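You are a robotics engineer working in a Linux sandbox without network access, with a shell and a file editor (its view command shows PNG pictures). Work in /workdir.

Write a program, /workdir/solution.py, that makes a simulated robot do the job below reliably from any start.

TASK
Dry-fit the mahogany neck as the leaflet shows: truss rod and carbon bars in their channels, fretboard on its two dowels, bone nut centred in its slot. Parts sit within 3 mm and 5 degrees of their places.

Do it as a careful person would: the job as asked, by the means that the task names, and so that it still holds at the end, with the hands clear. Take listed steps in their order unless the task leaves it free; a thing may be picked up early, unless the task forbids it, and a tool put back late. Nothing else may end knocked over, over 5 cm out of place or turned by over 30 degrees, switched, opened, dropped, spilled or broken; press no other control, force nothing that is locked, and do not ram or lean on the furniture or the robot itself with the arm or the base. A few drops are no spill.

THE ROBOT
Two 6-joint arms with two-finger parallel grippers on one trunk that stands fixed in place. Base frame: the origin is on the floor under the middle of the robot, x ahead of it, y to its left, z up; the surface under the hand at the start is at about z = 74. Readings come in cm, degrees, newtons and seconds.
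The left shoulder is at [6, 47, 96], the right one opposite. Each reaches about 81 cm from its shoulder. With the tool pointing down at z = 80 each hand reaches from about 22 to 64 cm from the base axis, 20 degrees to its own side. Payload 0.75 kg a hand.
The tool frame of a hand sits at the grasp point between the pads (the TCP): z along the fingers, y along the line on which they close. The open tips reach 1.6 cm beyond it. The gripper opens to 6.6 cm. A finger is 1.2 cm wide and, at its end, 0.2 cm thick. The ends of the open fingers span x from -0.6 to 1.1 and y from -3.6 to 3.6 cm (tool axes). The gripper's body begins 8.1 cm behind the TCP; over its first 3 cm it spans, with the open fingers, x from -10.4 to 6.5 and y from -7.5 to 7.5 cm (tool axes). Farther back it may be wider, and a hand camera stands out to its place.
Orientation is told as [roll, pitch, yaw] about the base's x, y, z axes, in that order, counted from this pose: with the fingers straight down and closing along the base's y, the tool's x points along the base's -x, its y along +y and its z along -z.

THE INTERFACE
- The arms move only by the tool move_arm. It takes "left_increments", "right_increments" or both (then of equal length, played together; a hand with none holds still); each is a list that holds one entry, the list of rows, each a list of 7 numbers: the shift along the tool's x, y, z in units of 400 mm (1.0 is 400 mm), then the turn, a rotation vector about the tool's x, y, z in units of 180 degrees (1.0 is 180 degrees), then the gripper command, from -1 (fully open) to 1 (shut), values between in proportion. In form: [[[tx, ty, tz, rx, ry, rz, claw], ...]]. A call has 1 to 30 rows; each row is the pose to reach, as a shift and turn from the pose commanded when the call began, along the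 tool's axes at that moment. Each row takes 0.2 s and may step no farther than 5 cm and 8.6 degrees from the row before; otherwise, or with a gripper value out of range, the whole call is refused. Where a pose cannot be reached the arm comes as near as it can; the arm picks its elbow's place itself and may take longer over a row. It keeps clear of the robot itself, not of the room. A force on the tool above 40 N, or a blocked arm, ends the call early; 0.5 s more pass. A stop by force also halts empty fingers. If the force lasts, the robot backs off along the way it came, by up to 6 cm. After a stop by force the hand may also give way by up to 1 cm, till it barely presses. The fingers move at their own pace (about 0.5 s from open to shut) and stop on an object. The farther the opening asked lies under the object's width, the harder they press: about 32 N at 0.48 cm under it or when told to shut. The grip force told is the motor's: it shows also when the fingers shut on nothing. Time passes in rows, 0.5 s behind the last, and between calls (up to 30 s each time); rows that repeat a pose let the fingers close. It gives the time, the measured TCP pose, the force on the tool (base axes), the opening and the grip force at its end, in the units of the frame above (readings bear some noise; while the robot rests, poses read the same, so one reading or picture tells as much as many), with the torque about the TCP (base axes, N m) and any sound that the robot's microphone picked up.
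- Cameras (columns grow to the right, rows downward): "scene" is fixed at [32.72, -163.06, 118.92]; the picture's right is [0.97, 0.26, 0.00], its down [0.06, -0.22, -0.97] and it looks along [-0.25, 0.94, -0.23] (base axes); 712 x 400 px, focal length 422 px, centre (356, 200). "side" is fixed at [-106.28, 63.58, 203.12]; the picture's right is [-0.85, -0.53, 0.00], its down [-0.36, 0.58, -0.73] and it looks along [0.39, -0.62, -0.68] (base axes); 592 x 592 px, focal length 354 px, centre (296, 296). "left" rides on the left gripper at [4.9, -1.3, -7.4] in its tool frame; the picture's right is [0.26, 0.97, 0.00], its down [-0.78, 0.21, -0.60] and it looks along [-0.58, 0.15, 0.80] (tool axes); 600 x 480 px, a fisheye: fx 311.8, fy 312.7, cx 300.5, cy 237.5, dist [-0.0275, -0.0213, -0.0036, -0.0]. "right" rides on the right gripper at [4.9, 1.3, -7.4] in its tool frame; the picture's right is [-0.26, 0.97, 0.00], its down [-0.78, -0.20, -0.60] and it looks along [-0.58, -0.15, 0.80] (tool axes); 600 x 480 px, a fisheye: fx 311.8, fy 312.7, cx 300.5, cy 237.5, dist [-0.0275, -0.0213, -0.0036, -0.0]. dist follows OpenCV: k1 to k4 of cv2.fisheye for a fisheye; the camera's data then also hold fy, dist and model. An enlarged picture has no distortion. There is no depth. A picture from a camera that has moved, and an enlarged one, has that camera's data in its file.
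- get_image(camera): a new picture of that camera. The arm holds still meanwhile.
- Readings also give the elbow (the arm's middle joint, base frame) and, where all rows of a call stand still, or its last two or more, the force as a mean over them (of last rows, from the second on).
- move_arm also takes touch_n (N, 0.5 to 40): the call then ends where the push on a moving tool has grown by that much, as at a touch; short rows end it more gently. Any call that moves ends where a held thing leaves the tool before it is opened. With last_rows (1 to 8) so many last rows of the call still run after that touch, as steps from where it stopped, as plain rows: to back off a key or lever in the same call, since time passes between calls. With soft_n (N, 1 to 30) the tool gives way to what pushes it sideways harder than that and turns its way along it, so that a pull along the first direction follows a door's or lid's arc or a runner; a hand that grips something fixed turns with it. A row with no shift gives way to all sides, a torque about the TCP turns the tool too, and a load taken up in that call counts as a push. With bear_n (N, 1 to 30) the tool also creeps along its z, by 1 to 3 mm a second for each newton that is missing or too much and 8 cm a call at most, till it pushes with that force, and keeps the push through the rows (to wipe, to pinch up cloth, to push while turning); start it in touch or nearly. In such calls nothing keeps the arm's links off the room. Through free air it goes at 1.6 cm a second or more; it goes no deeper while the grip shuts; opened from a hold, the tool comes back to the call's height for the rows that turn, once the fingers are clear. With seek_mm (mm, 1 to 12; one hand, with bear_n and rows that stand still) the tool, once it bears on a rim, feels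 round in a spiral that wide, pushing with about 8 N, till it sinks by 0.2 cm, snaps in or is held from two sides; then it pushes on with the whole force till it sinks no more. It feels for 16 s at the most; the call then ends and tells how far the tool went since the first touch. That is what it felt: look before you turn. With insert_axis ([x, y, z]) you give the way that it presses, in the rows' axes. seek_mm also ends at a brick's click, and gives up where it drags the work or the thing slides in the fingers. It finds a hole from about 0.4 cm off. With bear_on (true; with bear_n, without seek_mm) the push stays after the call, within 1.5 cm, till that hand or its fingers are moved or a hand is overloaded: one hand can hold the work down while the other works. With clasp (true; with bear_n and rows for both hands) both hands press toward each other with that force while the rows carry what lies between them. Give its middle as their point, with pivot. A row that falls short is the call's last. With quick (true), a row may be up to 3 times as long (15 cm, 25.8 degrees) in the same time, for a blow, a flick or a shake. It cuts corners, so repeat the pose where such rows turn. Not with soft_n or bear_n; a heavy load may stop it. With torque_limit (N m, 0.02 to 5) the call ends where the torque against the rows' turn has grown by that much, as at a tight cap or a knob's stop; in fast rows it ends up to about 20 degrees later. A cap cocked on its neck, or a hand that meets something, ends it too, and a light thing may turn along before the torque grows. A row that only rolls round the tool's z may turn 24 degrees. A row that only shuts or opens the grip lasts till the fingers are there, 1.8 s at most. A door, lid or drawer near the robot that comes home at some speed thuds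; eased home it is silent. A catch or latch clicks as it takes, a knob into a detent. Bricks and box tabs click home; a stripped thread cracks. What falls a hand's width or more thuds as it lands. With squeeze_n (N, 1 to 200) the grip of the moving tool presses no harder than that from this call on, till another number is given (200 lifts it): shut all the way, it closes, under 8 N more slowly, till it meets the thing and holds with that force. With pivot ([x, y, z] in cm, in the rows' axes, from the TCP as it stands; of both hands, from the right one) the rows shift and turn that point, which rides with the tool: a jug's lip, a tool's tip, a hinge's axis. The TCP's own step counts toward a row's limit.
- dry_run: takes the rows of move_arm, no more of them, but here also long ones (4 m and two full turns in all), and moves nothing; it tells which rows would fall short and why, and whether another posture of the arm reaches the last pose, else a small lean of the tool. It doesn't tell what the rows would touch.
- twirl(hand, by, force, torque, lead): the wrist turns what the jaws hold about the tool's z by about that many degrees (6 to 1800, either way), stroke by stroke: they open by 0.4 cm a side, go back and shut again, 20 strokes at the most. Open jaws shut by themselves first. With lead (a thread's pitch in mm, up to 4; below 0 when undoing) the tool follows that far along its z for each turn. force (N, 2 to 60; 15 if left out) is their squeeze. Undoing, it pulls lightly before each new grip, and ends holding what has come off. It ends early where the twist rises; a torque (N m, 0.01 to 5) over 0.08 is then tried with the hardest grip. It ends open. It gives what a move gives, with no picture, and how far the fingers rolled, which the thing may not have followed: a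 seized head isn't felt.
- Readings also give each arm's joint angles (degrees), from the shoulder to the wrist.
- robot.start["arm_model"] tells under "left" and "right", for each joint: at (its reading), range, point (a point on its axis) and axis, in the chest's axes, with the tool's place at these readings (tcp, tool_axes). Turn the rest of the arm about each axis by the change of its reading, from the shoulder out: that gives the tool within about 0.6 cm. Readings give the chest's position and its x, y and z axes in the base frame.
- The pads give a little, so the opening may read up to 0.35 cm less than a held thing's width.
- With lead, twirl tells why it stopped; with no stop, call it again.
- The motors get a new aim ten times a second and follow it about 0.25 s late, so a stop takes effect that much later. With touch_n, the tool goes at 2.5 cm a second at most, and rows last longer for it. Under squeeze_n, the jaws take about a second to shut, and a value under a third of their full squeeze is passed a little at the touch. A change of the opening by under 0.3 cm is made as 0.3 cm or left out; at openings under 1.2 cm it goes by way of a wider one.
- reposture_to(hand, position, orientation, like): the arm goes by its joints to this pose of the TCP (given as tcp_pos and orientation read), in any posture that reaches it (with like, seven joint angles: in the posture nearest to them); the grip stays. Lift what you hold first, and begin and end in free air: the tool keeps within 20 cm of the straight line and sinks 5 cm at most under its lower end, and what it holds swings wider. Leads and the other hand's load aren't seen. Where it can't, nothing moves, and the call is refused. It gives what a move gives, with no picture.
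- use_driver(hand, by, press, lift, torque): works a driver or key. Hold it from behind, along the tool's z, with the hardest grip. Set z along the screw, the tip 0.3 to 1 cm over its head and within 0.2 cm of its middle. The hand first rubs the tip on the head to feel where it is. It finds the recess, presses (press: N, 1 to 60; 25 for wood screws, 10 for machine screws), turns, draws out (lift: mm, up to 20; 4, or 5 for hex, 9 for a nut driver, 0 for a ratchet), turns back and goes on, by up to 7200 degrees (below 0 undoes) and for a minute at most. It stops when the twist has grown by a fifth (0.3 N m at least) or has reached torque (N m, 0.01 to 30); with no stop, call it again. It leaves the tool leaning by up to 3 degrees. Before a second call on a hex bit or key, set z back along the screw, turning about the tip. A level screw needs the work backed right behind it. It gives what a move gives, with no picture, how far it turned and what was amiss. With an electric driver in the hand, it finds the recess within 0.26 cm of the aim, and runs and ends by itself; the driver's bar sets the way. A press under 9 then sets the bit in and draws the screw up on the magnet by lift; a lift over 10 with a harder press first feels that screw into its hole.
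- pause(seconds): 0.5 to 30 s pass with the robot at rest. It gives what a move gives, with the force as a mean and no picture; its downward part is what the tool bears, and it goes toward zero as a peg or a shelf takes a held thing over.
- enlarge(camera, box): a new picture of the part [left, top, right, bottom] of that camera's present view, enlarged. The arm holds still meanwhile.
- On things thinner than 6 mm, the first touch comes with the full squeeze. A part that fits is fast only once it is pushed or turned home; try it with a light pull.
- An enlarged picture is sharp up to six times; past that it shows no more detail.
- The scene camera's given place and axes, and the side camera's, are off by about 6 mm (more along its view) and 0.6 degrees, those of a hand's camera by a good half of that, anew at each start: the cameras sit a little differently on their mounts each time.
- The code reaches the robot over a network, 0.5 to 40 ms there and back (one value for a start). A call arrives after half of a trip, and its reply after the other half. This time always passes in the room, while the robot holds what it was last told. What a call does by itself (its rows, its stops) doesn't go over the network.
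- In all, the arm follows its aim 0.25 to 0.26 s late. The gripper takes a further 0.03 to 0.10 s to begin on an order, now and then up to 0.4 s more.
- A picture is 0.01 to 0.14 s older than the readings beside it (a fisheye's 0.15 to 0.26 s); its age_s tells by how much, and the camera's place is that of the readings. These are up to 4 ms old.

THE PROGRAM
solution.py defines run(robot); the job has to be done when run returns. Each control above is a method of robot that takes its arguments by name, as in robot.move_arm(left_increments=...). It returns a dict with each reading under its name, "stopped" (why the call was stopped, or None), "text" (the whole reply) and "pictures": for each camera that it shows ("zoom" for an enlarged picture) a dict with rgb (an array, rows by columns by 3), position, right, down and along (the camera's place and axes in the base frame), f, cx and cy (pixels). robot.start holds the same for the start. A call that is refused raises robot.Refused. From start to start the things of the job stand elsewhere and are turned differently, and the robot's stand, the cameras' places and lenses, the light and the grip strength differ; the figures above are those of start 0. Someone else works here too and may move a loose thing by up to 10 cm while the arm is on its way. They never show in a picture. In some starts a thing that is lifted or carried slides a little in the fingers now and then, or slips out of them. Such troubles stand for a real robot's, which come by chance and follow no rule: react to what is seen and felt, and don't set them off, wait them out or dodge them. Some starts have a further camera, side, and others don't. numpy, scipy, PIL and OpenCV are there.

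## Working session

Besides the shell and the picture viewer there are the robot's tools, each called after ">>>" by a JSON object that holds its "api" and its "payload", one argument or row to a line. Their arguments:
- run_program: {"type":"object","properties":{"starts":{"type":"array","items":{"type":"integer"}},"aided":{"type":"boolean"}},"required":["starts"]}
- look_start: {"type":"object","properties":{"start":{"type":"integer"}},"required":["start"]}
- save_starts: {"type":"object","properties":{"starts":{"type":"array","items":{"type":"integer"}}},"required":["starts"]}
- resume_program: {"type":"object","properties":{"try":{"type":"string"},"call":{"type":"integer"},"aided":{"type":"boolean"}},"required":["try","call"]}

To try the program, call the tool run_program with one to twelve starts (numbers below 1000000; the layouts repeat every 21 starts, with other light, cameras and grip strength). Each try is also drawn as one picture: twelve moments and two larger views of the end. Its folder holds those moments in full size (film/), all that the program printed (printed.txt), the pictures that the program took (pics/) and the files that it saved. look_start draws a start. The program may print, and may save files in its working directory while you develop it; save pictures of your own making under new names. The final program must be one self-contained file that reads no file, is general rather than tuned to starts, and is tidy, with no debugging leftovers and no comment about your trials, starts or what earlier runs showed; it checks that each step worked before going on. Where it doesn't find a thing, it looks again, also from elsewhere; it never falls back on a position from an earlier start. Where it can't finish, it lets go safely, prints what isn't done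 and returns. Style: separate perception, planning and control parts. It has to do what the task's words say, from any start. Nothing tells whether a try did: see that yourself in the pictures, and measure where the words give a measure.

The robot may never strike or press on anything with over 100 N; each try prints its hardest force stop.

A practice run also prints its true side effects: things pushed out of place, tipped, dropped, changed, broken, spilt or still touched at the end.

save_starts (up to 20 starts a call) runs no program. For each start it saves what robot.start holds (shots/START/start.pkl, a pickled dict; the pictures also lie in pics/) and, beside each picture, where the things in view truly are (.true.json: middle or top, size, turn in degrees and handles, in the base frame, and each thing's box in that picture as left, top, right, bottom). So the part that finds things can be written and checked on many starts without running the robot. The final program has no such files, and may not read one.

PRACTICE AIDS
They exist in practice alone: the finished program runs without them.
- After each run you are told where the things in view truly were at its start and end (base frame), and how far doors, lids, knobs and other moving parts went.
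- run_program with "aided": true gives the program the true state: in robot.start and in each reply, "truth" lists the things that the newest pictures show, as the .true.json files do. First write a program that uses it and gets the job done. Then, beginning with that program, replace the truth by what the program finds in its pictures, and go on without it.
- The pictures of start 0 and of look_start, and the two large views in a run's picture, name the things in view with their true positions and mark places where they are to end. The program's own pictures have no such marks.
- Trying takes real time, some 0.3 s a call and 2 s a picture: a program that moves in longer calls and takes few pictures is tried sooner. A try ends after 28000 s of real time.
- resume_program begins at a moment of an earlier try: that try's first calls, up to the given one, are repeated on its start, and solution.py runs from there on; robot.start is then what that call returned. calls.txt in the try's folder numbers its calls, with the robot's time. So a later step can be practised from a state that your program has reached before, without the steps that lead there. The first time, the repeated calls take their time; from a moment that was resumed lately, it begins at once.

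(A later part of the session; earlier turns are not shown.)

```bash
cd /workdir; ls; wc -l src/*; cat src/80_job*
```

```text
brief.sh
build.py
c.sh
det.py
detall.sh
dev.py
devlib.py
exp
hooks.py
log.sh
mock.py
mockall.sh
mont.py
pics
plot.py
refit.py
runs
shots
show.py
solution.py
src
src_bak_025
src_bak_031
src_bak_034
src_bak_035
src_bak_036
src_bak_037
src_bak_038
start0
sub.py
v
    22 src/00_head.py
   184 src/10_geometry.py
   266 src/20_models.py
   178 src/25_parts.py
   384 src/30_perception.py
   126 src/40_calibration.py
   323 src/50_planning.py
   168 src/60_control.py
   324 src/70_workshop.py
   446 src/80_job.py
  2421 total
# ======================================================================================================
# The job: takes each part to its seat, and checks every step
# ======================================================================================================
class Fitter(Workshop):
    """Fits the parts in the leaflet's order. It keeps count of what it moves to get at them, so that nothing strays far."""
    PATIENCE = 12

    def __init__(self, robot):
        super().__init__(robot)
        self.rakes, self.shoves, self.pulled = 0, 0, 0.0

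    def pick(self, part, transfer):
        """Takes a part and lifts it clear."""
        hand, kind, grasp = transfer.hand, part.kind, shifted(transfer.grasp["tool"], part.lift * Z)
        part.place, part.width, part.trials = transfer.start, transfer.grasp["width"], 0
        up = way_out(part.place @ grasp)
        self.go(hand, shifted(part.place @ grasp, 3.5 * up))
        hand.busy = True
        hand.grip(roomy_width(part.place @ grasp, part.width, self.solids(part)))
        marks = point(grasp, TIP) + np.outer((0, 0.2, -0.2), kind.shape.axis * kind.shape.size)
        slack = [(0.06, 0.06, 0.04), (0.1, 0.2, 0.1), (0.1, 0.2, 0.1)]
        self.measure(hand, part, marks, slack, kind.doubt, origin(part.place), to_grip=True)
        tool = part.place @ grasp
        if finger_room(tool, part.width, self.solids(part)) < -0.1:
            raise Trouble(f"there is no room to grip the {kind.name}")
        tips = np.array([(x, side * hand.opening / 2, TIP_Z) for x in TIP_X for side in (-1, 1)])
        above = 0.9 + part.width * abs(tool[2, 1])
        hand.glide(shifted(tool, above * up))
        hand.settle(tips, carry(tool, tips) + above * up, np.full(tips.shape, 0.1), up)
        hand.nudge(np.outer(np.linspace(0, -above, 5)[1:], up))
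        hand.settle(tips, carry(tool, tips), np.tile((0.08, 0.08, 0.05), (4, 1)), up, first=0)
        slip = twist_between(inverse(grasp), inverse(hand.tool) @ part.place, TIP) * (1, 0, 1, 0, 1, 0)
        hand.grip(0)
        hold = twisted(inverse(grasp), slip, TIP)
        hand.held, part.hold, part.home = part, flush_hold(hold, kind.shape) if any(kind.cants) else hold, part.place
        self.note("gripped", hand, part)
        self.check_grip(hand)
        hand.rise(2.5 + part.overhang, up)
        self.check_grip(hand)

    def check_grip(self, hand):
        part = hand.held
        if not part or hand.opening < max(0.6 * part.width - 0.1, part.width - 1):
            hand.held = None
            raise Trouble(f"the {hand.side} hand has lost its part")

    def measure_held(self, hand, marks):
        self.check_grip(hand)
        part, turned = hand.held, np.kron(np.eye(2), hand.tool[:3, :3])
        part.place = hand.tool @ part.hold
        doubt = turned @ np.diag(part.kind.looseness ** 2) @ turned.T
        self.measure(hand, part, marks, part.kind.slack, doubt, point(hand.tool, TIP))

    def release(self, hand):
        part, hand.held = hand.held, None
        part.place = hand.tool @ part.hold
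        hand.grip(open_width(part.width))
        hand.rise(3.5, way_out(hand.tool))

    def marks(self, hand, kind, goal):
        """A kind's marks; of a long one, the first is at the end that the other hand sees best."""
        marks = np.array(kind.marks, float)
        if kind.long and point(goal, marks[0])[1] * self.end_of(hand) > point(goal, marks[1])[1] * self.end_of(hand):
            marks[:2] = marks[1::-1]
        return marks

    def offsets(self, part, goal, marks):
        offsets = carry(part.place, marks) - carry(goal, marks)
        self.note("offsets", part, offsets)
        return offsets

    def hover(self, hand, place, marks, height, scale):
        """Settles the held part so far above a place."""
        part = hand.held
        hand.settle(carry(part.hold, marks), carry(place, marks) + height * Z, scale * np.array(part.kind.slack))

    def line_up(self, hand, place, marks):
        """Brings the held part close above a place, till the pictures agree that it is there."""
        part = hand.held
        height = 0.35 if part.kind.long else 0.7
        for _ in range(3):
            hand.glide(shifted(place, (height + 0.35) * Z) @ inverse(part.hold))
            self.hover(hand, place, marks, height, 3)
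            expected = part.hold
            self.measure_held(hand, marks)
            if norm(carry(part.hold, marks) - carry(expected, marks)).max() < (0.45 if part.kind.long else 0.25):
                return

    def set_down(self, hand, place):
        """Lays the held part on a free place."""
        part = hand.held
        marks = self.marks(hand, part.kind, place)
        self.go(hand, shifted(place, (2 + part.overhang) * Z) @ inverse(part.hold))
        with suppress(Trouble):
            self.measure_held(hand, marks)
        self.check_grip(hand)
        hand.glide(shifted(place, 0.9 * Z) @ inverse(part.hold))
        self.hover(hand, place, marks, 0.5, 3)
        hand.nudge(np.outer(np.arange(1, 8) * 0.1, -Z))
        self.release(hand)

    def room_to_sink(self, hand, goal):
        """How far the held part can go down to its goal before the fingers touch something."""
        part = hand.held
        grip = point(inverse(part.hold), TIP)
        drop = max(0, point(part.place, grip)[2] - point(goal, grip)[2])
        return drop - min(drop, release_height(shifted(hand.tool, -drop * Z), part.width, self.solids(part), drop))

    def rock_in(self, hand, goal, marks, onward):
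        """Rocks a rod or bar down if it has found its groove; tells whether it will drop into place when it is let go."""
        part, kind = hand.held, hand.held.kind
        self.measure_held(hand, marks)
        offsets = self.offsets(part, goal, marks)
        for _ in range(2 if offsets[0, 2] < kind.seat - 0.15 and abs(offsets[0] @ kind.across) < 0.25 else 0):
            slide = onward * (0.22 - offsets[0] @ onward)
            depth = self.room_to_sink(hand, goal) + 0.25
            hand.nudge(np.vstack([np.linspace(0, slide, 5)[1:], slide + wiggle(kind.across, depth)]))
            self.measure_held(hand, marks)
            offsets = self.offsets(part, goal, marks)
            if np.all(offsets[:, 2] < (0.65 * kind.seat, kind.seat + 0.75)) and abs(offsets[:, :2]).max() < 0.25:
                return True
        return False

    def push_in(self, hand, goal, marks):
        """Pushes a small part down from above its seat, and tells whether it is well in. For a dowel, that is felt."""
        part, kind = hand.held, hand.held.kind
        if kind.backoff:
            hand.slide(kind.backoff * kind.onward)
        part.place = hand.tool @ part.hold
        foot = point(part.place, (0, 0, marks[0, 2]))
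        above = origin(part.place)[2] - origin(goal)[2] - kind.seat
        inside = hand.sink(foot, self.room_to_sink(hand, goal) + 0.1 * (kind is NUT_KIND), kind.across, 0.3, kind.firmness, above + 0.2) - above
        self.note("inside", round(inside, 2))
        if kind is DOWEL_KIND:
            return inside > 0.45
        for _ in range(3 if inside > 0.04 else 0):
            self.measure_held(hand, marks)
            offsets = self.offsets(part, goal, marks)
            if offsets[:2, 2].mean() > kind.seat - 0.08 or abs(offsets[:2, 1]).max() > 0.15:
                return False
            if abs(offsets[0, 0]) < 0.12:
                return True
            hand.slide(-offsets[0, 0] * X)
        return False

    def thread_on(self, hand, goal, marks):
        """Steers the fretboard down once one of its holes is on a dowel; tells whether both have got there."""
        part, kind = hand.held, hand.held.kind
        for last in (False, False, False, True):
            self.measure_held(hand, marks)
            offsets = self.offsets(part, goal, marks)[:2]
            threaded = (offsets[:, 2] < kind.seat - 0.15) & (norm(offsets[:, :2]) < 0.25)
            if threaded.all() and offsets[:, 2].max() < kind.seat / 2:
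                return True
            if last or not threaded.any():
                return False
            slide = -X * offsets[~threaded, 0].sum() / 2
            depth = self.room_to_sink(hand, goal) + 0.1
            hand.nudge(np.vstack([np.linspace(0, slide, 3)[1:], slide + wiggle(kind.across, depth)]))

    def seat(self, hand, goal):
        """Offers the held part to its seat, one end first if it is long, till it is so far in that it can be let go."""
        part = hand.held
        kind, marks = part.kind, self.marks(hand, part.kind, goal)
        onward = unit(point(goal, marks[0]) - point(goal, marks[1])) if kind.onward is None else kind.onward
        self.go(hand, shifted(entry_pose(hand, goal, marks, onward), 1.5 * Z) @ inverse(part.hold))
        self.measure_held(hand, marks)
        entry = entry_pose(hand, goal, marks, onward)
        if not kind.long:
            lowest = shifted(entry, kind.backoff * onward - kind.seat * Z) @ inverse(part.hold)
            room = kind.seat - release_height(lowest, part.width, self.solids(part), 1)
            self.note("room", round(room, 2))
            if room < 0.08:
                part.lift = min(0.2, part.lift + 0.1)
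                raise Trouble(f"the {kind.name} is gripped too low")
        for attempt in range(7):
            self.line_up(hand, entry, marks)
            if kind.long:
                aside, shifts = feeling(kind.across, attempt)
                self.hover(hand, shifted(entry, aside), marks, 0.15, 1)
                self.offsets(Part(kind, hand.tool @ part.hold), entry, marks)
                hand.nudge(shifts)
                done = self.thread_on(hand, goal, marks) if kind is BOARD_KIND else self.rock_in(hand, goal, marks, onward)
            else:
                self.hover(hand, shifted(entry, scatter(kind.across, attempt)), marks, 0.2, 1)
                self.offsets(Part(kind, hand.tool @ part.hold), entry, marks)
                done = self.push_in(hand, goal, marks)
            if done:
                return self.release(hand)
            hand.nudge(wiggle(kind.across, -1.0, 0.15)[1::2])
            hand.rise(kind.seat)
        raise Trouble(f"the {kind.name} does not go in")

    def poise(self, tools, opening, solids, room=-1.0, onward=0 * Z):
        """Brings a hand to one of the tool poses; returns the hand, and the pose that it was to take."""
        hand, tool = plan_touch(self.hands, tools, opening, solids, room, onward)
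        self.go(hand, shifted(tool, 3.2 * Z))
        hand.grip(opening)
        self.look(hand)
        tips = np.array([(x, 0, TIP_Z) for x in TIP_X])
        hand.glide(shifted(tool, 0.8 * Z))
        hand.settle(tips, carry(tool, tips), np.tile((0.06, 0.06, 0.12), (2, 1)))
        return hand, tool

    def rake(self, edge, way, distance):
        """Sets shut fingertips down behind a point of a thing's upper edge, and draws it along; returns the hand."""
        tools = fingertip_poses([edge - gap * way - 0.45 * Z for gap in (0.7, 1.0, 1.3)], range(0, 360, 15))
        small = [solid.grown(0.2) for part in self.parts if not part.kind.long and part.place is not None
                 for solid in part.shape.solids_at(part.place)]
        hand, tool = self.poise(tools, 0, self.solids() + small, 0.12, (distance + 0.5) * way)
        hand.glide(shifted(tool, (free_travel(tool, 0, way, self.solids()) + distance) * way), 0.4, free=False)
        hand.glide(shifted(hand.tool, 0.4 * (Z - way)), free=False)
        hand.rise(3.5)
        hand.grip(FULL_OPENING)
        return hand

    def pull(self, swing, distance):
        """Takes the fretboard's rest by the end of a cross bar, and swings it; returns the hand."""
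        way, opening = swing.way, 3.0
        heading = np.arctan2(swing.along[1], swing.along[0]) / DEG
        tools = fingertip_poses([swing.end + (BOARD_REST.size[0] / 2 + 0.8) * way + 0.45 * Z], (heading, heading + 180))
        hand, tool = self.poise(tools, opening, self.solids(), 0.15, (distance - 0.6) * way)
        hand.glide(shifted(tool, -min(1.0, free_travel(tool, opening, -way, self.solids())) * way), 0.3, free=False)
        hand.grip(0)
        hand.glide(swing(hand.tool, distance), 0.4, free=False)
        hand.grip(opening)
        hand.rise(4, -hand.tool[:3, 2])
        return hand

    def draw_nearer(self, part):
        """Swings one end of the fretboard toward the robot, on its rest or with it, if that helps; tells whether it does."""
        rest, hand, start = self.stands[BOARD_REST], self.nearer_hand(origin(part.place)), part.place
        swing, solids = Swing(rest, point(hand.calibration.mounting(), hand.linkage.shoulder)), self.solids(part, BOARD_REST)
        offsets = (carry(start, np.outer((-BOARD_SPAN, BOARD_SPAN), Y)) - origin(rest)) @ swing.way
        if abs(start[2, 3] - BOARD_REST.size[2] - 0.3) > 0.3 or abs(offsets).max() > 4.5:
            return False
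        board, bars = carry(start, BOARD.wires), carry(shifted(rest, 0.7 * swing.way), BOARD_REST.wires)
        raking = swing.room(board, 3.8 - offsets.clip(0).sum(), solids)
        pulling = swing.room(np.vstack([board, bars]), (7.5 - self.pulled) * (offsets[0] < 0.4), solids)
        options = [(0.0, 0.0, 0.0), *((0.3 + 0.3 * self.rakes, share * raking, 0.0) for share in (1, 0.7)),
                   *((0.8, share * pulling, share * pulling) for share in (1, 0.8))]
        _, distance, pulled = min(options, key=lambda option: option[0] + fetching_cost(
            self.hands, part.kind, swing(start, option[1]), solids + BOARD_REST.solids_at(swing(rest, option[2]))))
        if distance < 0.5:
            return False
        self.rakes, self.pulled = self.rakes + (not pulled), self.pulled + pulled
        if pulled:
            hand = self.pull(swing, distance)
        else:
            y = 10 * np.sign(start[:3, 1] @ swing.along)
            edge = point(start, (-board_half_width(y) * np.sign(start[:3, 0] @ swing.way), y, 0.3))
            hand = self.rake(edge, swing.way, distance * (BOARD_SPAN + 10) / (2 * BOARD_SPAN))
        self.stands[BOARD_REST] = swing(rest, pulled)
        part.place, *others = (swing(start, share * distance) for share in (1, 0.8, 0.6, 0.4, 0.2, 0))
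        self.measure(hand, part, np.array(part.kind.marks), part.kind.slack, spread(0.5, 1.5), origin(part.place), others)
        if pulled:
            rest = part.place @ inverse(start) @ rest
            self.stands[BOARD_REST] = pose(origin(rest) * (1, 1, 0), levelled(rest))
        return True

    def shove_block(self, part):
        """Shoves the dowel block away from a small part that is close beside it; tells whether it does."""
        block, body = self.stands.get(BLOCK), part.shape.solids_at(part.place)
        if block is None or self.shoves > 1 or clearance(carry(block, BLOCK.wires), body) > 1.3:
            return False
        sides = np.vstack([block[:3, :2].T, -block[:3, :2].T])
        way = sides[(sides @ (origin(block) - origin(part.place))).argmax()]
        middle = origin(block) - way * BLOCK.size[0] / 2 + Z * BLOCK.size[2] / 2
        edges = [middle + offset * np.cross(Z, way) for offset in signed(1, 2, 3)]
        edge = min(edges, key=lambda edge: norm(edge - middle) + 9 * (clearance(edge - 0.6 * way, body) < 0.7))
        if clearance(carry(shifted(block, 2.2 * way), BLOCK.wires), self.solids(BLOCK, part)) < 0.2:
            return False
        self.shoves += 1
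        self.rake(edge + 0.12 * Z, way, 2.0)
        self.take_stock()
        return True

    def press(self, part, mark, depth, slide):
        """Presses a part down above one of its marks by some depth, and slides it."""
        spot = point(part.place, (*(0.9 * mark[:2]), 0)) + Z * part.shape.size[2] / 2
        hand, tool = self.poise(fingertip_poses([spot + 0.25 * Z], range(0, 360, 15)), 0, self.solids(part))
        touch = point(hand.tool @ inverse(tool), spot + 0.25 * Z)
        hand.sink(touch, touch[2] - spot[2] + depth + 0.05, part.kind.across, 0.08, part.kind.firmness)
        if slide.any():
            hand.nudge([-0.15 * Z, -0.3 * Z])
            hand.slide(slide)
        hand.rise(3.5)
        hand.grip(2)
        return hand

    def straighten(self, nut):
        """Pushes a nut that leans, or stands beside its slot, back against the fretboard's end; returns the hand."""
        face = carry(nut.place, nut.shape.corners)[:, 1].max()
        return self.rake(np.array([origin(nut.place)[0], face, NECK_TOP + 0.85]), -Y, face - NUT_SLOT[1] + 0.2)

    def confirm(self, hand, part, goal):
        """Looks whether a part that was let go sits at its goal; presses it home if it stands proud or has slid."""
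        kind, along = part.kind, goal[:3, 1] * (part.kind is not DOWEL_KIND)
        for extra in (0, 0.1, 0.2, 0.3, None):
            if kind is BAR_KIND and lies_flush(self.side_views(part, goal), goal, 0.2):
                part.place = part.goal = goal
                return
            marks, last, part.place = self.marks(hand, kind, goal), part.place, goal
            hand.busy = True
            self.measure(hand, part, marks, kind.slack, kind.doubt, origin(goal), [last])
            hand.busy = False
            offsets = self.offsets(part, goal, marks)
            heights, slid = offsets[:, 2], offsets.mean(axis=0) @ along
            astray = abs(offsets - slid * along)[:, :2].max()
            if heights.min() < -0.3 or astray > (0.9 if kind is NUT_KIND else 0.45) or abs(slid) > 1.5:
                break
            if heights.max() < 0.18 and abs(offsets[:, :2]).max() < kind.tolerance:
                part.goal = goal
                return
            if extra is None:
                break
            if kind is NUT_KIND and offsets[:, 1].max() > 0.17:
                hand = self.straighten(part)
            else:
                slide = -slid * along * (abs(slid) > 0.15)
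                hand = self.press(part, marks[heights[:2].argmax()], max(0, heights[:2].max()) + extra, slide)
        raise Trouble(f"the {kind.name} is not seated")

    def stand_by(self, part):
        """Brings the hand that is nearer to a part to where it sees it."""
        hand = self.nearer_hand(origin(part.place))
        self.view_from(hand, origin(part.place), np.array([-10, 0, 20]))
        return hand

    def free_goals(self, kind):
        taken = [origin(part.goal) for part in self.parts if part.kind is kind and part.goal is not None]
        return [goal for goal in kind.goals if all(norm(origin(goal) - spot) > 0.5 for spot in taken)]

    def plan(self, part, start, goal, seat=None, limit=25.0):
        seat = part.kind.seat if seat is None else seat
        return plan_transfer(self.hands, part.kind, start, goal, self.solids(part), seat, limit)

    def places_for(self, part, attitude=UPRIGHT):
        """Free places for a part. On the rod's rest it keeps away from small parts that stand higher than that."""
        small = [solid for other in self.parts if not other.kind.long and other.place is not None
                 for solid in other.shape.solids_at(other.place) if solid.corners[:, 2].max() > ROD_REST.size[2] - 0.1]
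        solids = self.solids(part) + [solid.grown(0.8) for solid in small if part.kind.long]
        return resting_places(part, self.stands.get(ROD_REST), solids, attitude)

    def relay(self, part, goals, limit=25.0, attitude=UPRIGHT):
        """Moves a part to a place from which a goal costs less than the limit; tells whether there was one."""
        for place in self.places_for(part, attitude):
            if any(self.plan(part, place, goal, limit=limit).hand for goal in goals):
                transfer = self.plan(part, part.place, place, seat=0)
                if transfer.hand:
                    self.note("plan", part, transfer)
                    self.pick(part, transfer)
                    self.set_down(transfer.hand, transfer.goal)
                    part.place, transfer.hand.busy = place, False
                    return True
        return False

    def make_easier(self, part, goals, cost):
        """Does something that makes it easier to fetch a part; tells whether there was anything."""
        if part.kind is BOARD_KIND and self.draw_nearer(part):
            return True
        if self.relay(part, goals, min(25, cost - 1.5)):
            return True
        if part.fallen and np.isinf(cost) and self.relay(part, self.places_for(part)[:8], attitude=part.shape.stances[1][0]):
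            return True
        return not part.kind.long and self.shove_block(part)

    def advance(self, kind):
        """Seats one part of a kind, or makes that easier: by clearing it of small parts, or by moving it."""
        self.note("state")
        loose = [part for part in self.parts if part.goal is None and part.place is not None]
        goals = self.free_goals(kind)
        for part, goal in itertools.product((part for part in loose if part.kind is kind), goals):
            goal = part.nearest(goal)
            if part.engages(goal):
                part.trials += 1
                return self.confirm(self.stand_by(part), part, goal)
        options = [(self.plan(part, part.place, goal), part) for part in loose if part.kind is kind for goal in goals]
        if not options:
            raise Trouble(f"the {kind.name} was not found")
        transfer, part = min(options, key=lambda option: option[0].cost)
        for small in (small for small in loose if kind.long and not small.kind.long):
            if clearance(carry(small.place, small.shape.wires), part.shape.solids_at(part.place)) < 0.3:
                if self.relay(small, small.kind.goals):
                    return
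        if transfer.cost > kind.ease and self.make_easier(part, goals, transfer.cost):
            return
        self.note("plan", part, transfer)
        if not transfer.hand:
            raise Trouble(f"the {kind.name} is out of reach")
        self.pick(part, transfer)
        self.seat(transfer.hand, transfer.goal)
        self.confirm(transfer.hand, part, transfer.goal)

    def fit_all(self, kind):
        for _ in range(10):
            if not self.free_goals(kind):
                return
            self.advance(kind)
        raise Trouble(f"the {kind.name} does not get nearer to its seat")

    def put_back(self, hand):
        """Frees a hand: its part goes back to where it was, or to a free place."""
        part = hand.held
        solids = self.solids(part)
        free = self.places_for(part)
        places = (easiest_pose(hand, place, solids) for place in ((part.home, *free) if part.kind.long else (*free, part.home)))
        with suppress(Trouble):
            hand.rest()
            self.check_grip(hand)
            for place in itertools.islice((place for place in places if place is not None), 5):
                with suppress(Trouble):
                    hand.rise(1.5)
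                    return self.set_down(hand, place)
                self.check_grip(hand)
            hand.push(12, 8)
            self.release(hand)

    def let_go(self):
        """Puts down what the hands hold, and takes them away."""
        for hand in self.hands:
            if hand.held:
                self.put_back(hand)
            hand.held, hand.busy = None, False
        for hand in self.hands:
            with suppress(Trouble):
                self.park(hand)

    def work(self):
        """Does the job, and takes stock anew after each setback; returns the kinds that are left undone."""
        for _ in range(self.PATIENCE):
            try:
                self.take_stock()
                for kind in KINDS:
                    self.fit_all(kind)
                break
            except Trouble as trouble:
                print(f"Setback: {trouble}.")
            finally:
                self.let_go()
        return [kind for kind in KINDS if self.free_goals(kind)]


def run(robot):
    undone = Fitter(robot).work()
    print("Not fitted: " + ", ".join(kind.name for kind in undone) + "." if undone else "All parts are seated.")
```

```bash
cd /workdir; cat src/60_control* src/70_workshop*
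```

```text
# ======================================================================================================
# Control: moves a hand in spite of its soft, sticky joints, and takes its pictures
# ======================================================================================================
class Hand:
    """One arm with its gripper and camera. Each joint has some play from friction, and a stiffness in N cm."""
    PLAY = np.array([0.22, 0.75, 0.4, 0.2, 0.12, 0.25]) * DEG
    STIFFNESS = np.array([10, 28, 23, 3, 11, 2]) * 1000.0

    def __init__(self, robot, side):
        start = robot.start
        self.robot, self.side = robot, side
        self.linkage = Linkage(start["arm_model"][side], np.array(start["chest position"]))
        self.calibration = Calibration(self.linkage, np.eye(4))
        self.read(start)
        self.command = self.linkage.forward(self.q)
        self.claw = -1.0
        self.bias = np.array([0, -0.55, 0.2, 0, -0.2, 0]) * DEG
        self.held, self.busy, self.partner, self.adrift = None, False, None, False
        self.told_mount = inverse(self.command) @ View(start["pictures"][side]).reported
        self.mount = self.told_mount

    def read(self, reply):
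        """Takes the joint angles from a reply, refined by its finer reading of the pose."""
        side = self.side
        q = np.array(reply[f"{side}_joint angles"])[JOINTS] * DEG * self.linkage.signs
        turned = Rotation.from_euler("xyz", reply[f"{side}_orientation"], degrees=True).as_matrix()
        told, tool = pose(reply[f"{side}_tcp_pos"], turned @ np.diag([-1.0, 1, -1])), self.linkage.forward(q)
        weights = 1 / spread(0.008, 0.04)
        slopes = np.vstack([self.linkage.jacobian(q) * weights[:, None], np.eye(6) * weights[-1]])
        misses = np.r_[twist_between(tool, told, origin(tool)) * weights, np.zeros(6)]
        self.q = q + np.linalg.lstsq(slopes, misses, rcond=None)[0]
        self.opening, self.squeeze = reply[f"{side}_grip_width"], reply[f"{side}_grasp_force"]

    @property
    def tool(self):
        return self.calibration.tool(self.q)

    def send(self, commands, claws=None, **limit):
        """Plays commanded poses (base frame), with rows put in where a step would be too long.

        A stop is a setback, unless a limit on the force is given.
        """
        rows, last = [], self.command
        for command, claw in zip(commands, [self.claw] * len(commands) if claws is None else claws):
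            rows += [(step, claw) for step in between(last, command, 4.5, 8 * DEG)]
            last = command
        for first in range(0, len(rows), 30):
            poses, grips = zip(*rows[first:first + 30])
            steps = inverse(self.command) @ np.array(poses)
            table = np.column_stack([origin(steps) / 40, rotvec(steps[:, :3, :3]) / np.pi, grips])
            reply = self.robot.move_arm(**{f"{self.side}_increments": [table.tolist()]}, **limit)
            self.command, self.claw = poses[-1], grips[-1]
            self.read(reply)
            self.partner.read(reply)
            halt = reply["stopped"] or next((key for key in reply if "out of reach" in key), None)
            if halt:
                self.note("halt", self, reply)
                self.command, self.adrift = self.linkage.forward(self.q), True
                if limit:
                    return
                raise Trouble(f"the {self.side} arm stopped: {halt}")

    def follow(self, path, free=True):
        """Moves through joint readings, leading each joint by its sag and its friction."""
        commands, last, heading = [], self.q, np.zeros(6)
        for q in path:
            heading = np.clip(heading + (q - last) / (0.15 * DEG), -1, 1)
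            commands.append(q + self.bias + heading * self.PLAY)
            last = q
        self.send(self.linkage.forward(np.array(commands)))
        if free and self.adrift:
            self.command, self.adrift = self.linkage.forward(commands[-1] + self.q - path[-1]), False
        elif free:
            self.bias += np.clip(path[-1] - self.q, -DEG, DEG) * 0.7

    def glide(self, goal, step=1.5, pivot=None, free=True):
        """Moves the tool in a straight line."""
        self.follow(self.calibration.joints(between(self.tool, goal, step, 4 * DEG, pivot)), free)

    def rise(self, height, up=Z):
        """Draws the tool back in a straight line, slowly at first, as far as the arm can follow."""
        steps = np.minimum(np.cumsum(np.minimum(0.15 * 2.0 ** np.arange(16), 1.5)), height)
        path = self.calibration.joints(shifted(self.tool, np.outer(np.unique(steps), up)))
        self.follow(path, free=False)

    def nudge(self, shifts, **limit):
        """Plays plain shifts from the present command; unlike turns, they leave the wrist's joints at rest."""
        self.send(shifted(self.command, np.array(shifts) @ self.calibration.mounting()[:3, :3]), **limit)

    def slide(self, shift):
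        """Nudges the tool on till it has truly moved by a small shift."""
        goal, way = origin(self.tool) + shift, unit(shift)
        for _ in range(6):
            rest = (goal - origin(self.tool)) @ way
            if rest < 0.06:
                return
            self.nudge(np.outer((0.5, 1), min(rest, 0.25) * way))

    def push(self, depth, force):
        """Goes straight down, by no more than the depth, till it pushes with the force."""
        self.nudge(np.outer(np.linspace(0, depth, 26)[1:], -Z), touch_n=force)

    def sink(self, spot, depth, across, sway, most, gate=0.0):
        """Wiggles a spot of the tool down from free air by a depth, and returns how far it got.

        While it sticks, the push grows up to the most, but only once it has sunk past the gate. Soft joints would turn
        a plain shift into a slanting push, so each one is led by as much as it gives under a straight one.
        """
        axes, linkage = self.calibration.mounting()[:3, :3], self.linkage
        lever = (spot - origin(self.tool)) @ axes
        give = linkage.jacobian(self.q).T @ np.r_[-Z, np.cross(lever, -Z)] / self.STIFFNESS
        local, aim, force = point(inverse(self.tool), spot), self.command, 0.0
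        self.nudge(np.outer(np.arange(1, 6) * 0.1, -Z))
        sunk = spot[2] - point(self.tool, local)[2]
        while sunk < depth - 0.1 and force <= (most if sunk > gate else 3):
            loaded = linkage.forward(linkage.inverse(shifted(aim, -sunk * Z)) + force * give)
            self.send(shifted(loaded, wiggle(across, min(0.3, depth - sunk + 0.05), sway) @ axes), touch_n=40)
            before, sunk = sunk, spot[2] - point(self.tool, local)[2]
            self.note("sank", force, point(self.tool, local) - spot)
            force += (sunk < before + 0.06) * (3 + 0.3 * force)
        self.send([shifted(aim, -sunk * Z)] * 2)
        return sunk

    def settle(self, marks, targets, slack, up=Z, tries=36, first=1):
        """Lands again and again in the same way, correcting its aim ever less, till points of the tool meet their targets."""
        back = self.calibration.mounting()[:3, :3].T
        aside = back.T @ np.cross(Z, unit(origin(self.command) - self.linkage.shoulder))
        path = np.array([rise * up - off * aside for rise, off in
                         ((1.2, 0.1), (2.4, 0.6), (2.4, 0.6), (1.6, 0.3), (0.8, 0), (0.4, 0), (0.2, 0), (0, 0))])
        for attempt in range(tries):
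            tool = self.tool
            misses = (targets - carry(tool, marks)) / slack
            self.note("land", attempt, misses * slack)
            if attempt >= first and abs(misses).max() < 1 + 0.07 * attempt:
                return
            slopes = point_slopes(carry(tool, marks) - origin(tool)) / np.ravel(slack)[:, None]
            damping = np.diag(spread(1.0, 0.25) ** -2)
            twist = np.linalg.solve(slopes.T @ slopes + damping, slopes.T @ misses.ravel())
            twist *= 1 if attempt < 2 or abs(misses * slack).max() > 0.7 else max(0.3, 1 / attempt)
            aim = twisted(self.command, (twist.reshape(2, 3) @ back.T).ravel(), origin(self.command))
            self.send(shifted(aim, path @ back.T))
        raise Trouble(f"the {self.side} hand does not come to its place")

    def note(self, *what):
        pass

    def rest(self):
        self.send([self.command] * 2)

    def grip(self, opening):
        claw = float(np.clip(1 - 2 * opening / FULL_OPENING, -1, 1))
        if claw != self.claw:
            self.send([self.command] * 4, [claw] * 4)

    def picture(self, box=None):
        """A view, placed by the calibration; with a box, an enlarged one."""
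        reply = self.robot.enlarge(camera=self.side, box=box) if box else self.robot.get_image(camera=self.side)
        view = View(reply["pictures"]["zoom" if box else self.side])
        view.q = self.q = self.linkage.inverse(view.reported @ inverse(self.told_mount))
        view.fingers = [solid.at(inverse(self.mount)) for solid in finger_solids(self.opening)]
        view.place = self.calibration.tool(view.q) @ self.mount
        return view

    def zoom(self, wide, spot, radius):
        """Enlarges the part of the wide view that shows so many cm around a spot."""
        half = float(np.clip(radius * wide.focal / norm(spot - wide.eye), 50, 150))
        centre = np.clip(wide.pixels(spot), half, (wide.width - half, wide.height - half))
        return self.picture([*map(float, centre - half), *map(float, centre + half)])
# ======================================================================================================
# The workshop: both hands, what is known of the bench, and how that knowledge is got
# ======================================================================================================
class Workshop:
    """The two hands and what is known of the things on the bench."""
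    SURVEY = (((0, 24), (0, 0)), ((-17, 27), (-11, 6)), ((-16, 8), (-12, -4)), ((-13, 18), (10, 0)),
              ((-10, -4), (0, -3)), ((9, 4), (-2, -4)), ((10, 26), (0, 8)), ((10, 16), (-14, 0)))

    def __init__(self, robot):
        self.hands = [Hand(robot, "right"), Hand(robot, "left")]
        self.hands[0].partner, self.hands[1].partner = self.hands[::-1]
        self.parts = [Part(kind) for kind in KINDS for _ in kind.goals]
        self.leaflet = leaflet_solid(np.array([(15, -35, 0), (15, 35, 0)]))
        self.stands = {}
        self.surveys = 0

    def solids(self, *without):
        """All known bodies on the bench, but for the given parts, stands or the neck."""
        things = [(shape, place) for shape, place in ((NECK, pose()), *self.stands.items()) if shape not in without]
        things += [(part.shape, part.place) for part in self.parts if part.place is not None and part not in without]
        deck = DECK.at(self.hands[0].calibration.mounting())
        return [self.leaflet, deck, *HARDWARE_TRAY, *(solid for shape, place in things for solid in shape.solids_at(place))]

    def screens(self, kind, part=None):
        """All that may hide a part. A long one that lies flush in its channel still shows its upper edges."""
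        return self.solids(NECK, part) + [solid.grown(-0.13 * kind.long) for solid in NECK.solids]

    def park(self, hand):
        """Takes an empty hand up and back to its own side."""
        home, route = home_posture(hand), None
        if hand.calibration.tools and norm(hand.q - home) > 5 * DEG:
            hand.rise(max(0.1, 9 - origin(hand.tool)[2]))
            route = plan_route(hand, hand.calibration.tool(home), self.solids(), hand.partner)
        hand.follow(joint_steps(hand.q, home) if route is None else route)
        hand.grip(FULL_OPENING)

    def go(self, hand, *goals):
        """Moves a hand to the first of the tool poses that it can get to; if need be, free hands make way first."""
        for idle in (None, *(free for free in (hand.partner, hand) if not free.busy)):
            if idle:
                self.park(idle)
            routes = (plan_route(hand, goal, self.solids(hand.held), hand.partner) for goal in goals)
            route = next((route for route in routes if route is not None), None)
            if route is not None:
                return hand.follow(route)
        self.note("noway", hand, goals)
        raise Trouble(f"there is no way for the {hand.side} hand")

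    def look(self, hand, spots=()):
        """Takes a wide picture and enlargements of (spot, radius), and finds the hand's true pose from the neck.

        The last fit leaves out the jig's cross edges, since the neck has some play along it.
        """
        other = hand.partner
        arm = gripper_solids(other.tool, other.opening)
        wide = hand.picture()
        wide.screens = arm
        views = [wide] + [hand.zoom(wide, np.array(spot, float), radius) for spot, radius in spots
                          if wide.shows(spot + np.array([0 * Z, X, -X, Y, -Y]) * radius / 3, 25).sum() > 1]
        for view in views:
            view.screens = [solid.grown(0.06) for solid in self.solids(NECK)] + arm
            view.fingers += [finger.at(inverse(view.place) @ other.tool) for finger in finger_solids(other.opening)]
        tool, doubt = hand.calibration.tool(wide.q), hand.calibration.doubt(wide.q)
        error = np.sqrt(np.trace(doubt[:3, :3]) + np.trace(doubt[3:, 3:]) * wide.eye[2] ** 2)
        fit = fit_shape(views, NECK, pose(), 4 * doubt, narrowing(0.3), origin(tool))
        if error > 0.45 or fit.quality < 0.6:
            guess = search_neck(wide, pose(), 2 + min(2 * error, 4), np.arange(-4, 4.1, 1), (-3, 0, 3), 0.15)
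            second = fit_shape(views, NECK, guess, 4 * doubt + np.diag(spread(0.5, 1) ** 2), narrowing(0.5), origin(tool))
            fit = max(fit, second, key=lambda fit: fit.quality)
        self.note("look", hand, views, fit, error)
        correction = pose()
        if fit.quality > 0.55 and fit.count > 120:
            fit = fit_shape(views, BARE_NECK, fit.place, spread(0.15, 0.3), narrowing(0.15), origin(tool))
            correction, doubt = inverse(fit.place), np.linalg.inv(fit.information / 12 + np.linalg.inv(doubt))
            hand.calibration.learn(wide.q, correction @ tool, np.linalg.inv(fit.information + np.diag(spread(3, 6) ** -2)))
        for view in views:
            view.place, view.doubt, view.screens = correction @ view.place, repivoted(doubt, -origin(tool)), arm
        return views

    def note(self, *what):
        pass

    def calibrate_camera(self, hand):
        """Finds the camera's true place on the hand from the fingertips in its picture."""
        wide = hand.picture()
        tips = [hand.zoom(wide, point(hand.tool, (0.3, y, 1.0)), 1.7) for y in (-3.3, 3.3)]
        for view in tips:
            view.place, view.fingers = pose(), []
        shape = Shape([], fingertip_edges(hand.opening), fuzz=0.001)
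        for shift in sorted(itertools.product(signed(1), signed(1), signed(0.7, 1.4, 2.1)), key=norm):
            guess = shifted(inverse(hand.told_mount), np.multiply(shift, (0.45, 0.45, 1)))
            fit = fit_shape(tips, shape, guess, spread((0.4, 0.4, 0.8), 0.4), narrowing(0.6), 0 * Z)
            if fit.support > 0.85:
                hand.mount = inverse(fit.place)
                self.note("mount", twist_between(hand.told_mount, hand.mount, origin(hand.mount)), shift, fit.support)
                return True
        return False

    def sight_neck(self, hand, guesses, shift, closely):
        """Starts the hand's calibration afresh from a search for the neck; returns the fit."""
        wide, fits = hand.picture(), []
        fitted = [solid.grown(0.1) for part in self.parts if part.goal is not None for solid in part.shape.solids_at(part.goal)]
        shape = Shape(NECK.solids + fitted, NECK.edges, fuzz=NECK.fuzz)
        for guess in guesses:
            guess = search_neck(wide, guess, shift, np.arange(-15, 15.1, 1.5), (-3, 0, 3), 0.3)
            guess = search_neck(wide, guess, 3, np.arange(-2, 2.1, 0.5), (-2, -1, 0, 1, 2), 0.15)
            fits.append(fit_shape([wide], shape, guess, spread(1.5, 3), narrowing(0.6), wide.eye))
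            if fits[-1].quality > 0.75:
                break
        fit = max(fits, key=lambda fit: fit.support + fit.quality)
        if closely:
            spots = [point(fit.place, (0, y, NECK_TOP)) for y in ((13, 26) if self.end_of(hand) > 0 else (-29, -22))]
            views = [wide] + [hand.zoom(wide, spot, 7) for spot in spots]
            fit = fit_shape(views, shape, fit.place, spread(1.5, 3), narrowing(0.6), wide.eye)
        self.note("first", hand, [wide], fit)
        if fit.support > 0.55 and fit.count > 100:
            neck = inverse(hand.calibration.mounting()) @ fit.place
            seen = inverse(fit.place) @ hand.calibration.tool(wide.q)
            level = pose((*origin(neck)[:2], 74), turn(np.arctan2(neck[1, 0], neck[0, 0]), Z))
            hand.calibration = Calibration(hand.linkage, inverse(level))
            hand.calibration.learn(wide.q, seen, np.diag(spread(0.2, 0.4) ** 2))
        return fit

    def find_neck(self, hand):
        """Ties the hand's camera to its fingertips, and the arm to the neck."""
        side = np.sign(hand.linkage.shoulder[1])
        for x, y, lean in ((40, 16, 14), (44, 24, 20), (36, 8, 6), (40, 32, 12), (46, 12, 22), (30, 20, 0)):
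            hand.calibration = Calibration(hand.linkage, pose())
            tool = pose((x, side * y - 8, 98), turn(np.pi - lean * DEG, Y))
            hand.follow(joint_steps(hand.q, hand.linkage.inverse(tool)))
            hand.rest()
            if not self.calibrate_camera(hand):
                continue
            self.sight_neck(hand, [pose((53, -10, 74), turn(heading, Z)) for heading in (0, np.pi)], 24, False)
            if not hand.calibration.tools:
                continue
            self.view_from(hand, self.landmark(hand), 28 * Z)
            fit = self.sight_neck(hand, [pose()], 12, True)
            if fit.quality > 0.65 and fit.cross_count > 25:
                return
        hand.calibration = Calibration(hand.linkage, pose())
        raise Trouble("the neck was not found")

    def knows_neck(self, hand):
        """Tells whether the neck is where the hand's calibration has it."""
        if not hand.calibration.tools:
            return False
        self.view_from(hand, self.landmark(hand), 28 * Z)
        wide = hand.picture()
        wide.screens = [solid.grown(0.06) for solid in self.solids(NECK)]
        fit = fit_shape([wide], NECK, pose(), spread(0.4, 0.6), narrowing(0.5), wide.eye)
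        self.note("first", hand, [wide], fit)
        return fit.quality > 0.6 and norm(point(fit.place, self.landmark(hand)) - self.landmark(hand)) < 0.4

    def landmark(self, hand):
        return np.array([-2, 21 * self.end_of(hand) - 3, NECK_TOP])

    def end_of(self, hand):
        """+1 for the hand at the neck's head, -1 for the one at its heel."""
        return np.sign(hand.linkage.shoulder[1] * hand.calibration.base[1, 1])

    def nearer_hand(self, spot):
        return min(self.hands, key=lambda hand: norm(point(hand.calibration.mounting(), hand.linkage.shoulder) - spot))

    def view_from(self, hand, spot, offset):
        """Brings the hand's camera near to a place beside a spot, and turns it to the spot."""
        other = hand.partner
        options = viewpoints(hand, spot, self.solids(), other, [other.q])
        options.sort(key=lambda option: option[2] + norm(option[0] - spot - offset) / 3)
        hand.grip(FULL_OPENING)
        self.go(hand, *(tool for _, tool, _ in options[:5]))
        hand.rest()

    def survey(self):
        """Pictures of the whole bench, each place from several sides, and from other sides at each call."""
        views, swing = [], turn(self.surveys * 100 * DEG, Z)
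        self.surveys += 1
        for hand in self.hands:
            self.park(hand.partner)
            if not self.knows_neck(hand):
                self.find_neck(hand)
            mirror = (1, self.end_of(hand), 1)
            for place, offset in self.SURVEY:
                spot = np.array([*place, 0.0]) * mirror
                self.view_from(hand, spot, swing @ (*offset, 27) * mirror)
                views += self.look(hand, [(spot + 6 * Y, 11), (spot - 6 * Y, 11)])
        return views

    def take_stock(self):
        """Finds the stands and every part that is not seated."""
        views = self.survey()
        loose = [part for part in self.parts if part.goal is None]
        for view in views:
            view.screens = NECK.solids[:3]
        chart = Chart(views)
        self.leaflet = chart.leaflet() or self.leaflet
        chart.erase(self.leaflet)
        for shape, yaws in ((BLOCK, np.arange(0, 90, 3)), (ROD_REST, np.arange(-90, 90, 2))):
            for score, place in chart.search(shape, yaws, [0], 4, [])[:1]:
                lift = place[2, 3] + shape.corners[:, 2].min()
                if score > 0.55 and lift < 0.35:
                    place = shifted(place, -lift * Z)
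                    self.stands[shape] = fit_shape(near_views(views, shape, place), shape, place,
                                                   spread((0.5, 0.5, 0.01), (0.01, 0.01, 3)), narrowing(0.6)).place
        earlier = {part: part.place for part in loose}
        for part in loose:
            part.place = None
        for kind in (BOARD_KIND, ROD_KIND, BAR_KIND, NUT_KIND, DOWEL_KIND):
            if kind is NUT_KIND:
                sticks = [carry(part.place, np.outer((-0.5, 0.5), part.shape.size * Y)) for part in self.parts
                          if part.kind in (ROD_KIND, BAR_KIND) and part.place is not None]
                for view in views:
                    view.screens = NECK.solids[:3]
                chart = Chart(views, sticks)
                chart.erase(self.leaflet)
            for part in (part for part in loose if part.kind is kind):
                part.place = self.identify(kind, chart, views, earlier[part])
                self.note("found", part)
                if kind is BOARD_KIND and BOARD_REST not in self.stands and part.place is not None:
                    self.stands[BOARD_REST] = pose(origin(part.place) * (1, 1, 0), levelled(part.place))

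    def identify(self, kind, chart, views, earlier):
        """The pose of one more part of a kind, or None."""
        for view in views:
            view.screens = self.screens(kind)
        for goal in kind.goals if kind is BAR_KIND else ():
            if clearance(origin(goal), self.solids(NECK)) > 0.1 and lies_flush(views, goal, 0.6):
                return goal
        solids = self.solids() + [underpinned(part.shape.solids_at(part.place)[0]) for part in self.parts
                                  if kind is DOWEL_KIND and part.kind is BOARD_KIND and part.place is not None]
        found = chart.search(kind.shape, kind.yaws, kind.tilts, 20 if kind.long else 40, solids)
        guesses = [place for score, place in found[:4 if kind.long else 10] if score > 0.15]
        guesses += [place @ pose(slide * Y) for place in guesses[:kind.long] for slide in (-1.2, -0.6, 0.6, 1.2)]
        if earlier is not None:
            guesses += [earlier, *(goal for goal in kind.goals if norm(origin(goal) - origin(earlier)) < 2.5)]
        candidates = []
        for guess in guesses:
            fit = fit_shape(near_views(views, kind.shape, guess), kind.shape, guess, kind.doubt, narrowing(0.4))
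            others = self.solids(NECK)
            if clearance(origin(fit.place), others) > 0.1 and clearance(carry(fit.place, kind.shape.wires), others) > -0.38:
                candidates.append((fit.quality * min(1, fit.count / 30) + chart.score(kind.shape, fit.place), fit))
        for merit, fit in sorted(candidates, key=lambda entry: -entry[0])[:3]:
            self.note("candidate", kind, merit, fit)
            if not kind.long and merit > 0.5:
                fit = self.inspect(kind, fit.place)
            if fit.quality > 0.6 and merit > (0.9 if kind.long else 0.5):
                return fit.place
        return None

    def inspect(self, kind, place):
        """Fits a small part to close pictures from two sides."""
        hand = self.nearer_hand(origin(place))
        self.park(hand.partner)
        views = []
        for offset in ((-14, 0, 20), (0, 16 * self.end_of(hand), 19)):
            self.view_from(hand, origin(place), np.array(offset))
            views += self.look(hand, [(origin(place), 4)])
        for view in views:
            view.screens = self.solids()
        fit = fit_shape(views, kind.shape, place, 2 * kind.doubt, narrowing(0.7))
        self.note("inspect", hand, views, fit, kind)
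        return fit if fit.count > 30 else Fit(place, fit.information)

    def side_views(self, part, place):
        """Low views across both ends of a long part."""
        views = []
        for hand in self.hands:
            hand.busy = False
        for spot in carry(place, np.outer((-0.35, 0.35), part.shape.size * Y)):
            hand = self.nearer_hand(spot)
            way = (point(hand.calibration.mounting(), hand.linkage.shoulder) - spot) * X
            self.view_from(hand, spot, 18 * unit(way) + 12 * Z)
            views += self.look(hand, [(spot, 5)])
        for view in views:
            view.screens = view.screens + self.screens(part.kind, part)
        self.note("side", views, place)
        return views

    def pictures_of(self, worker, part, marks, slack, to_grip):
        """Fresh views of a part, the other hand's from two sides and the worker's own.

        For a part that is to be gripped, they are placed by the worker's hand rather than by the neck.
        """
        kind, observer, looks = part.kind, worker.partner, []
        spots = [(spot, 3.5) for spot in carry(part.place, marks[:2 if kind.long else 1])]
        observer.grip(FULL_OPENING)
        for tools in best_viewpoints(observer, worker, kind.shape, part.place, marks, slack, self.solids(part)):
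            with suppress(Trouble):
                self.go(observer, *tools)
                observer.rest()
                looks += [(worker.q, view) for view in self.look(observer, spots)]
        views = self.look(worker, spots + [(point(worker.tool, TIP), 3.5)] * kind.long)
        for then, view in looks:
            if worker.held is part:
                view.place = worker.tool @ inverse(worker.calibration.tool(then)) @ view.place
            view.doubt = view.doubt + to_grip * views[0].doubt
        for view in views if to_grip else ():
            view.place, view.doubt = worker.calibration.tool(view.q) @ worker.mount, np.zeros((6, 6))
        views += [view for _, view in looks]
        for view in views:
            view.screens = view.screens + self.screens(kind, part)
        return views

    def measure(self, worker, part, marks, slack, doubt, pivot, others=(), to_grip=False):
        """Fits a part to fresh pictures: where it is thought to be, at the other poses, and where it may have slid to."""
        kind, held = part.kind, worker.held is part
        views = self.pictures_of(worker, part, marks, slack, to_grip)
        if held:
            part.place = worker.tool @ part.hold
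        fit = max((fit_shape(views, kind.shape, place, doubt, narrowing(0.5), pivot) for place in (part.place, *others)),
                  key=lambda fit: fit.merit)
        needed = fit.merit + 0.25 * abs(fit.merit) + 5
        for twist in kind.slips if held and fit.quality < 0.7 else ():
            slid = fit_shape(views, kind.shape, worker.tool @ twisted(part.hold, twist, TIP), doubt, narrowing(0.5), pivot)
            if slid.merit > max(needed, fit.merit):
                fit = slid
            if fit.quality > 0.85:
                break
        self.note("measure", worker, views, fit, part)
        if fit.quality < 0.5 or fit.count < 15:
            raise Trouble(f"the {kind.name} is not where it should be")
        part.place = fit.place
        if held:
            part.hold = inverse(worker.tool) @ part.place
```

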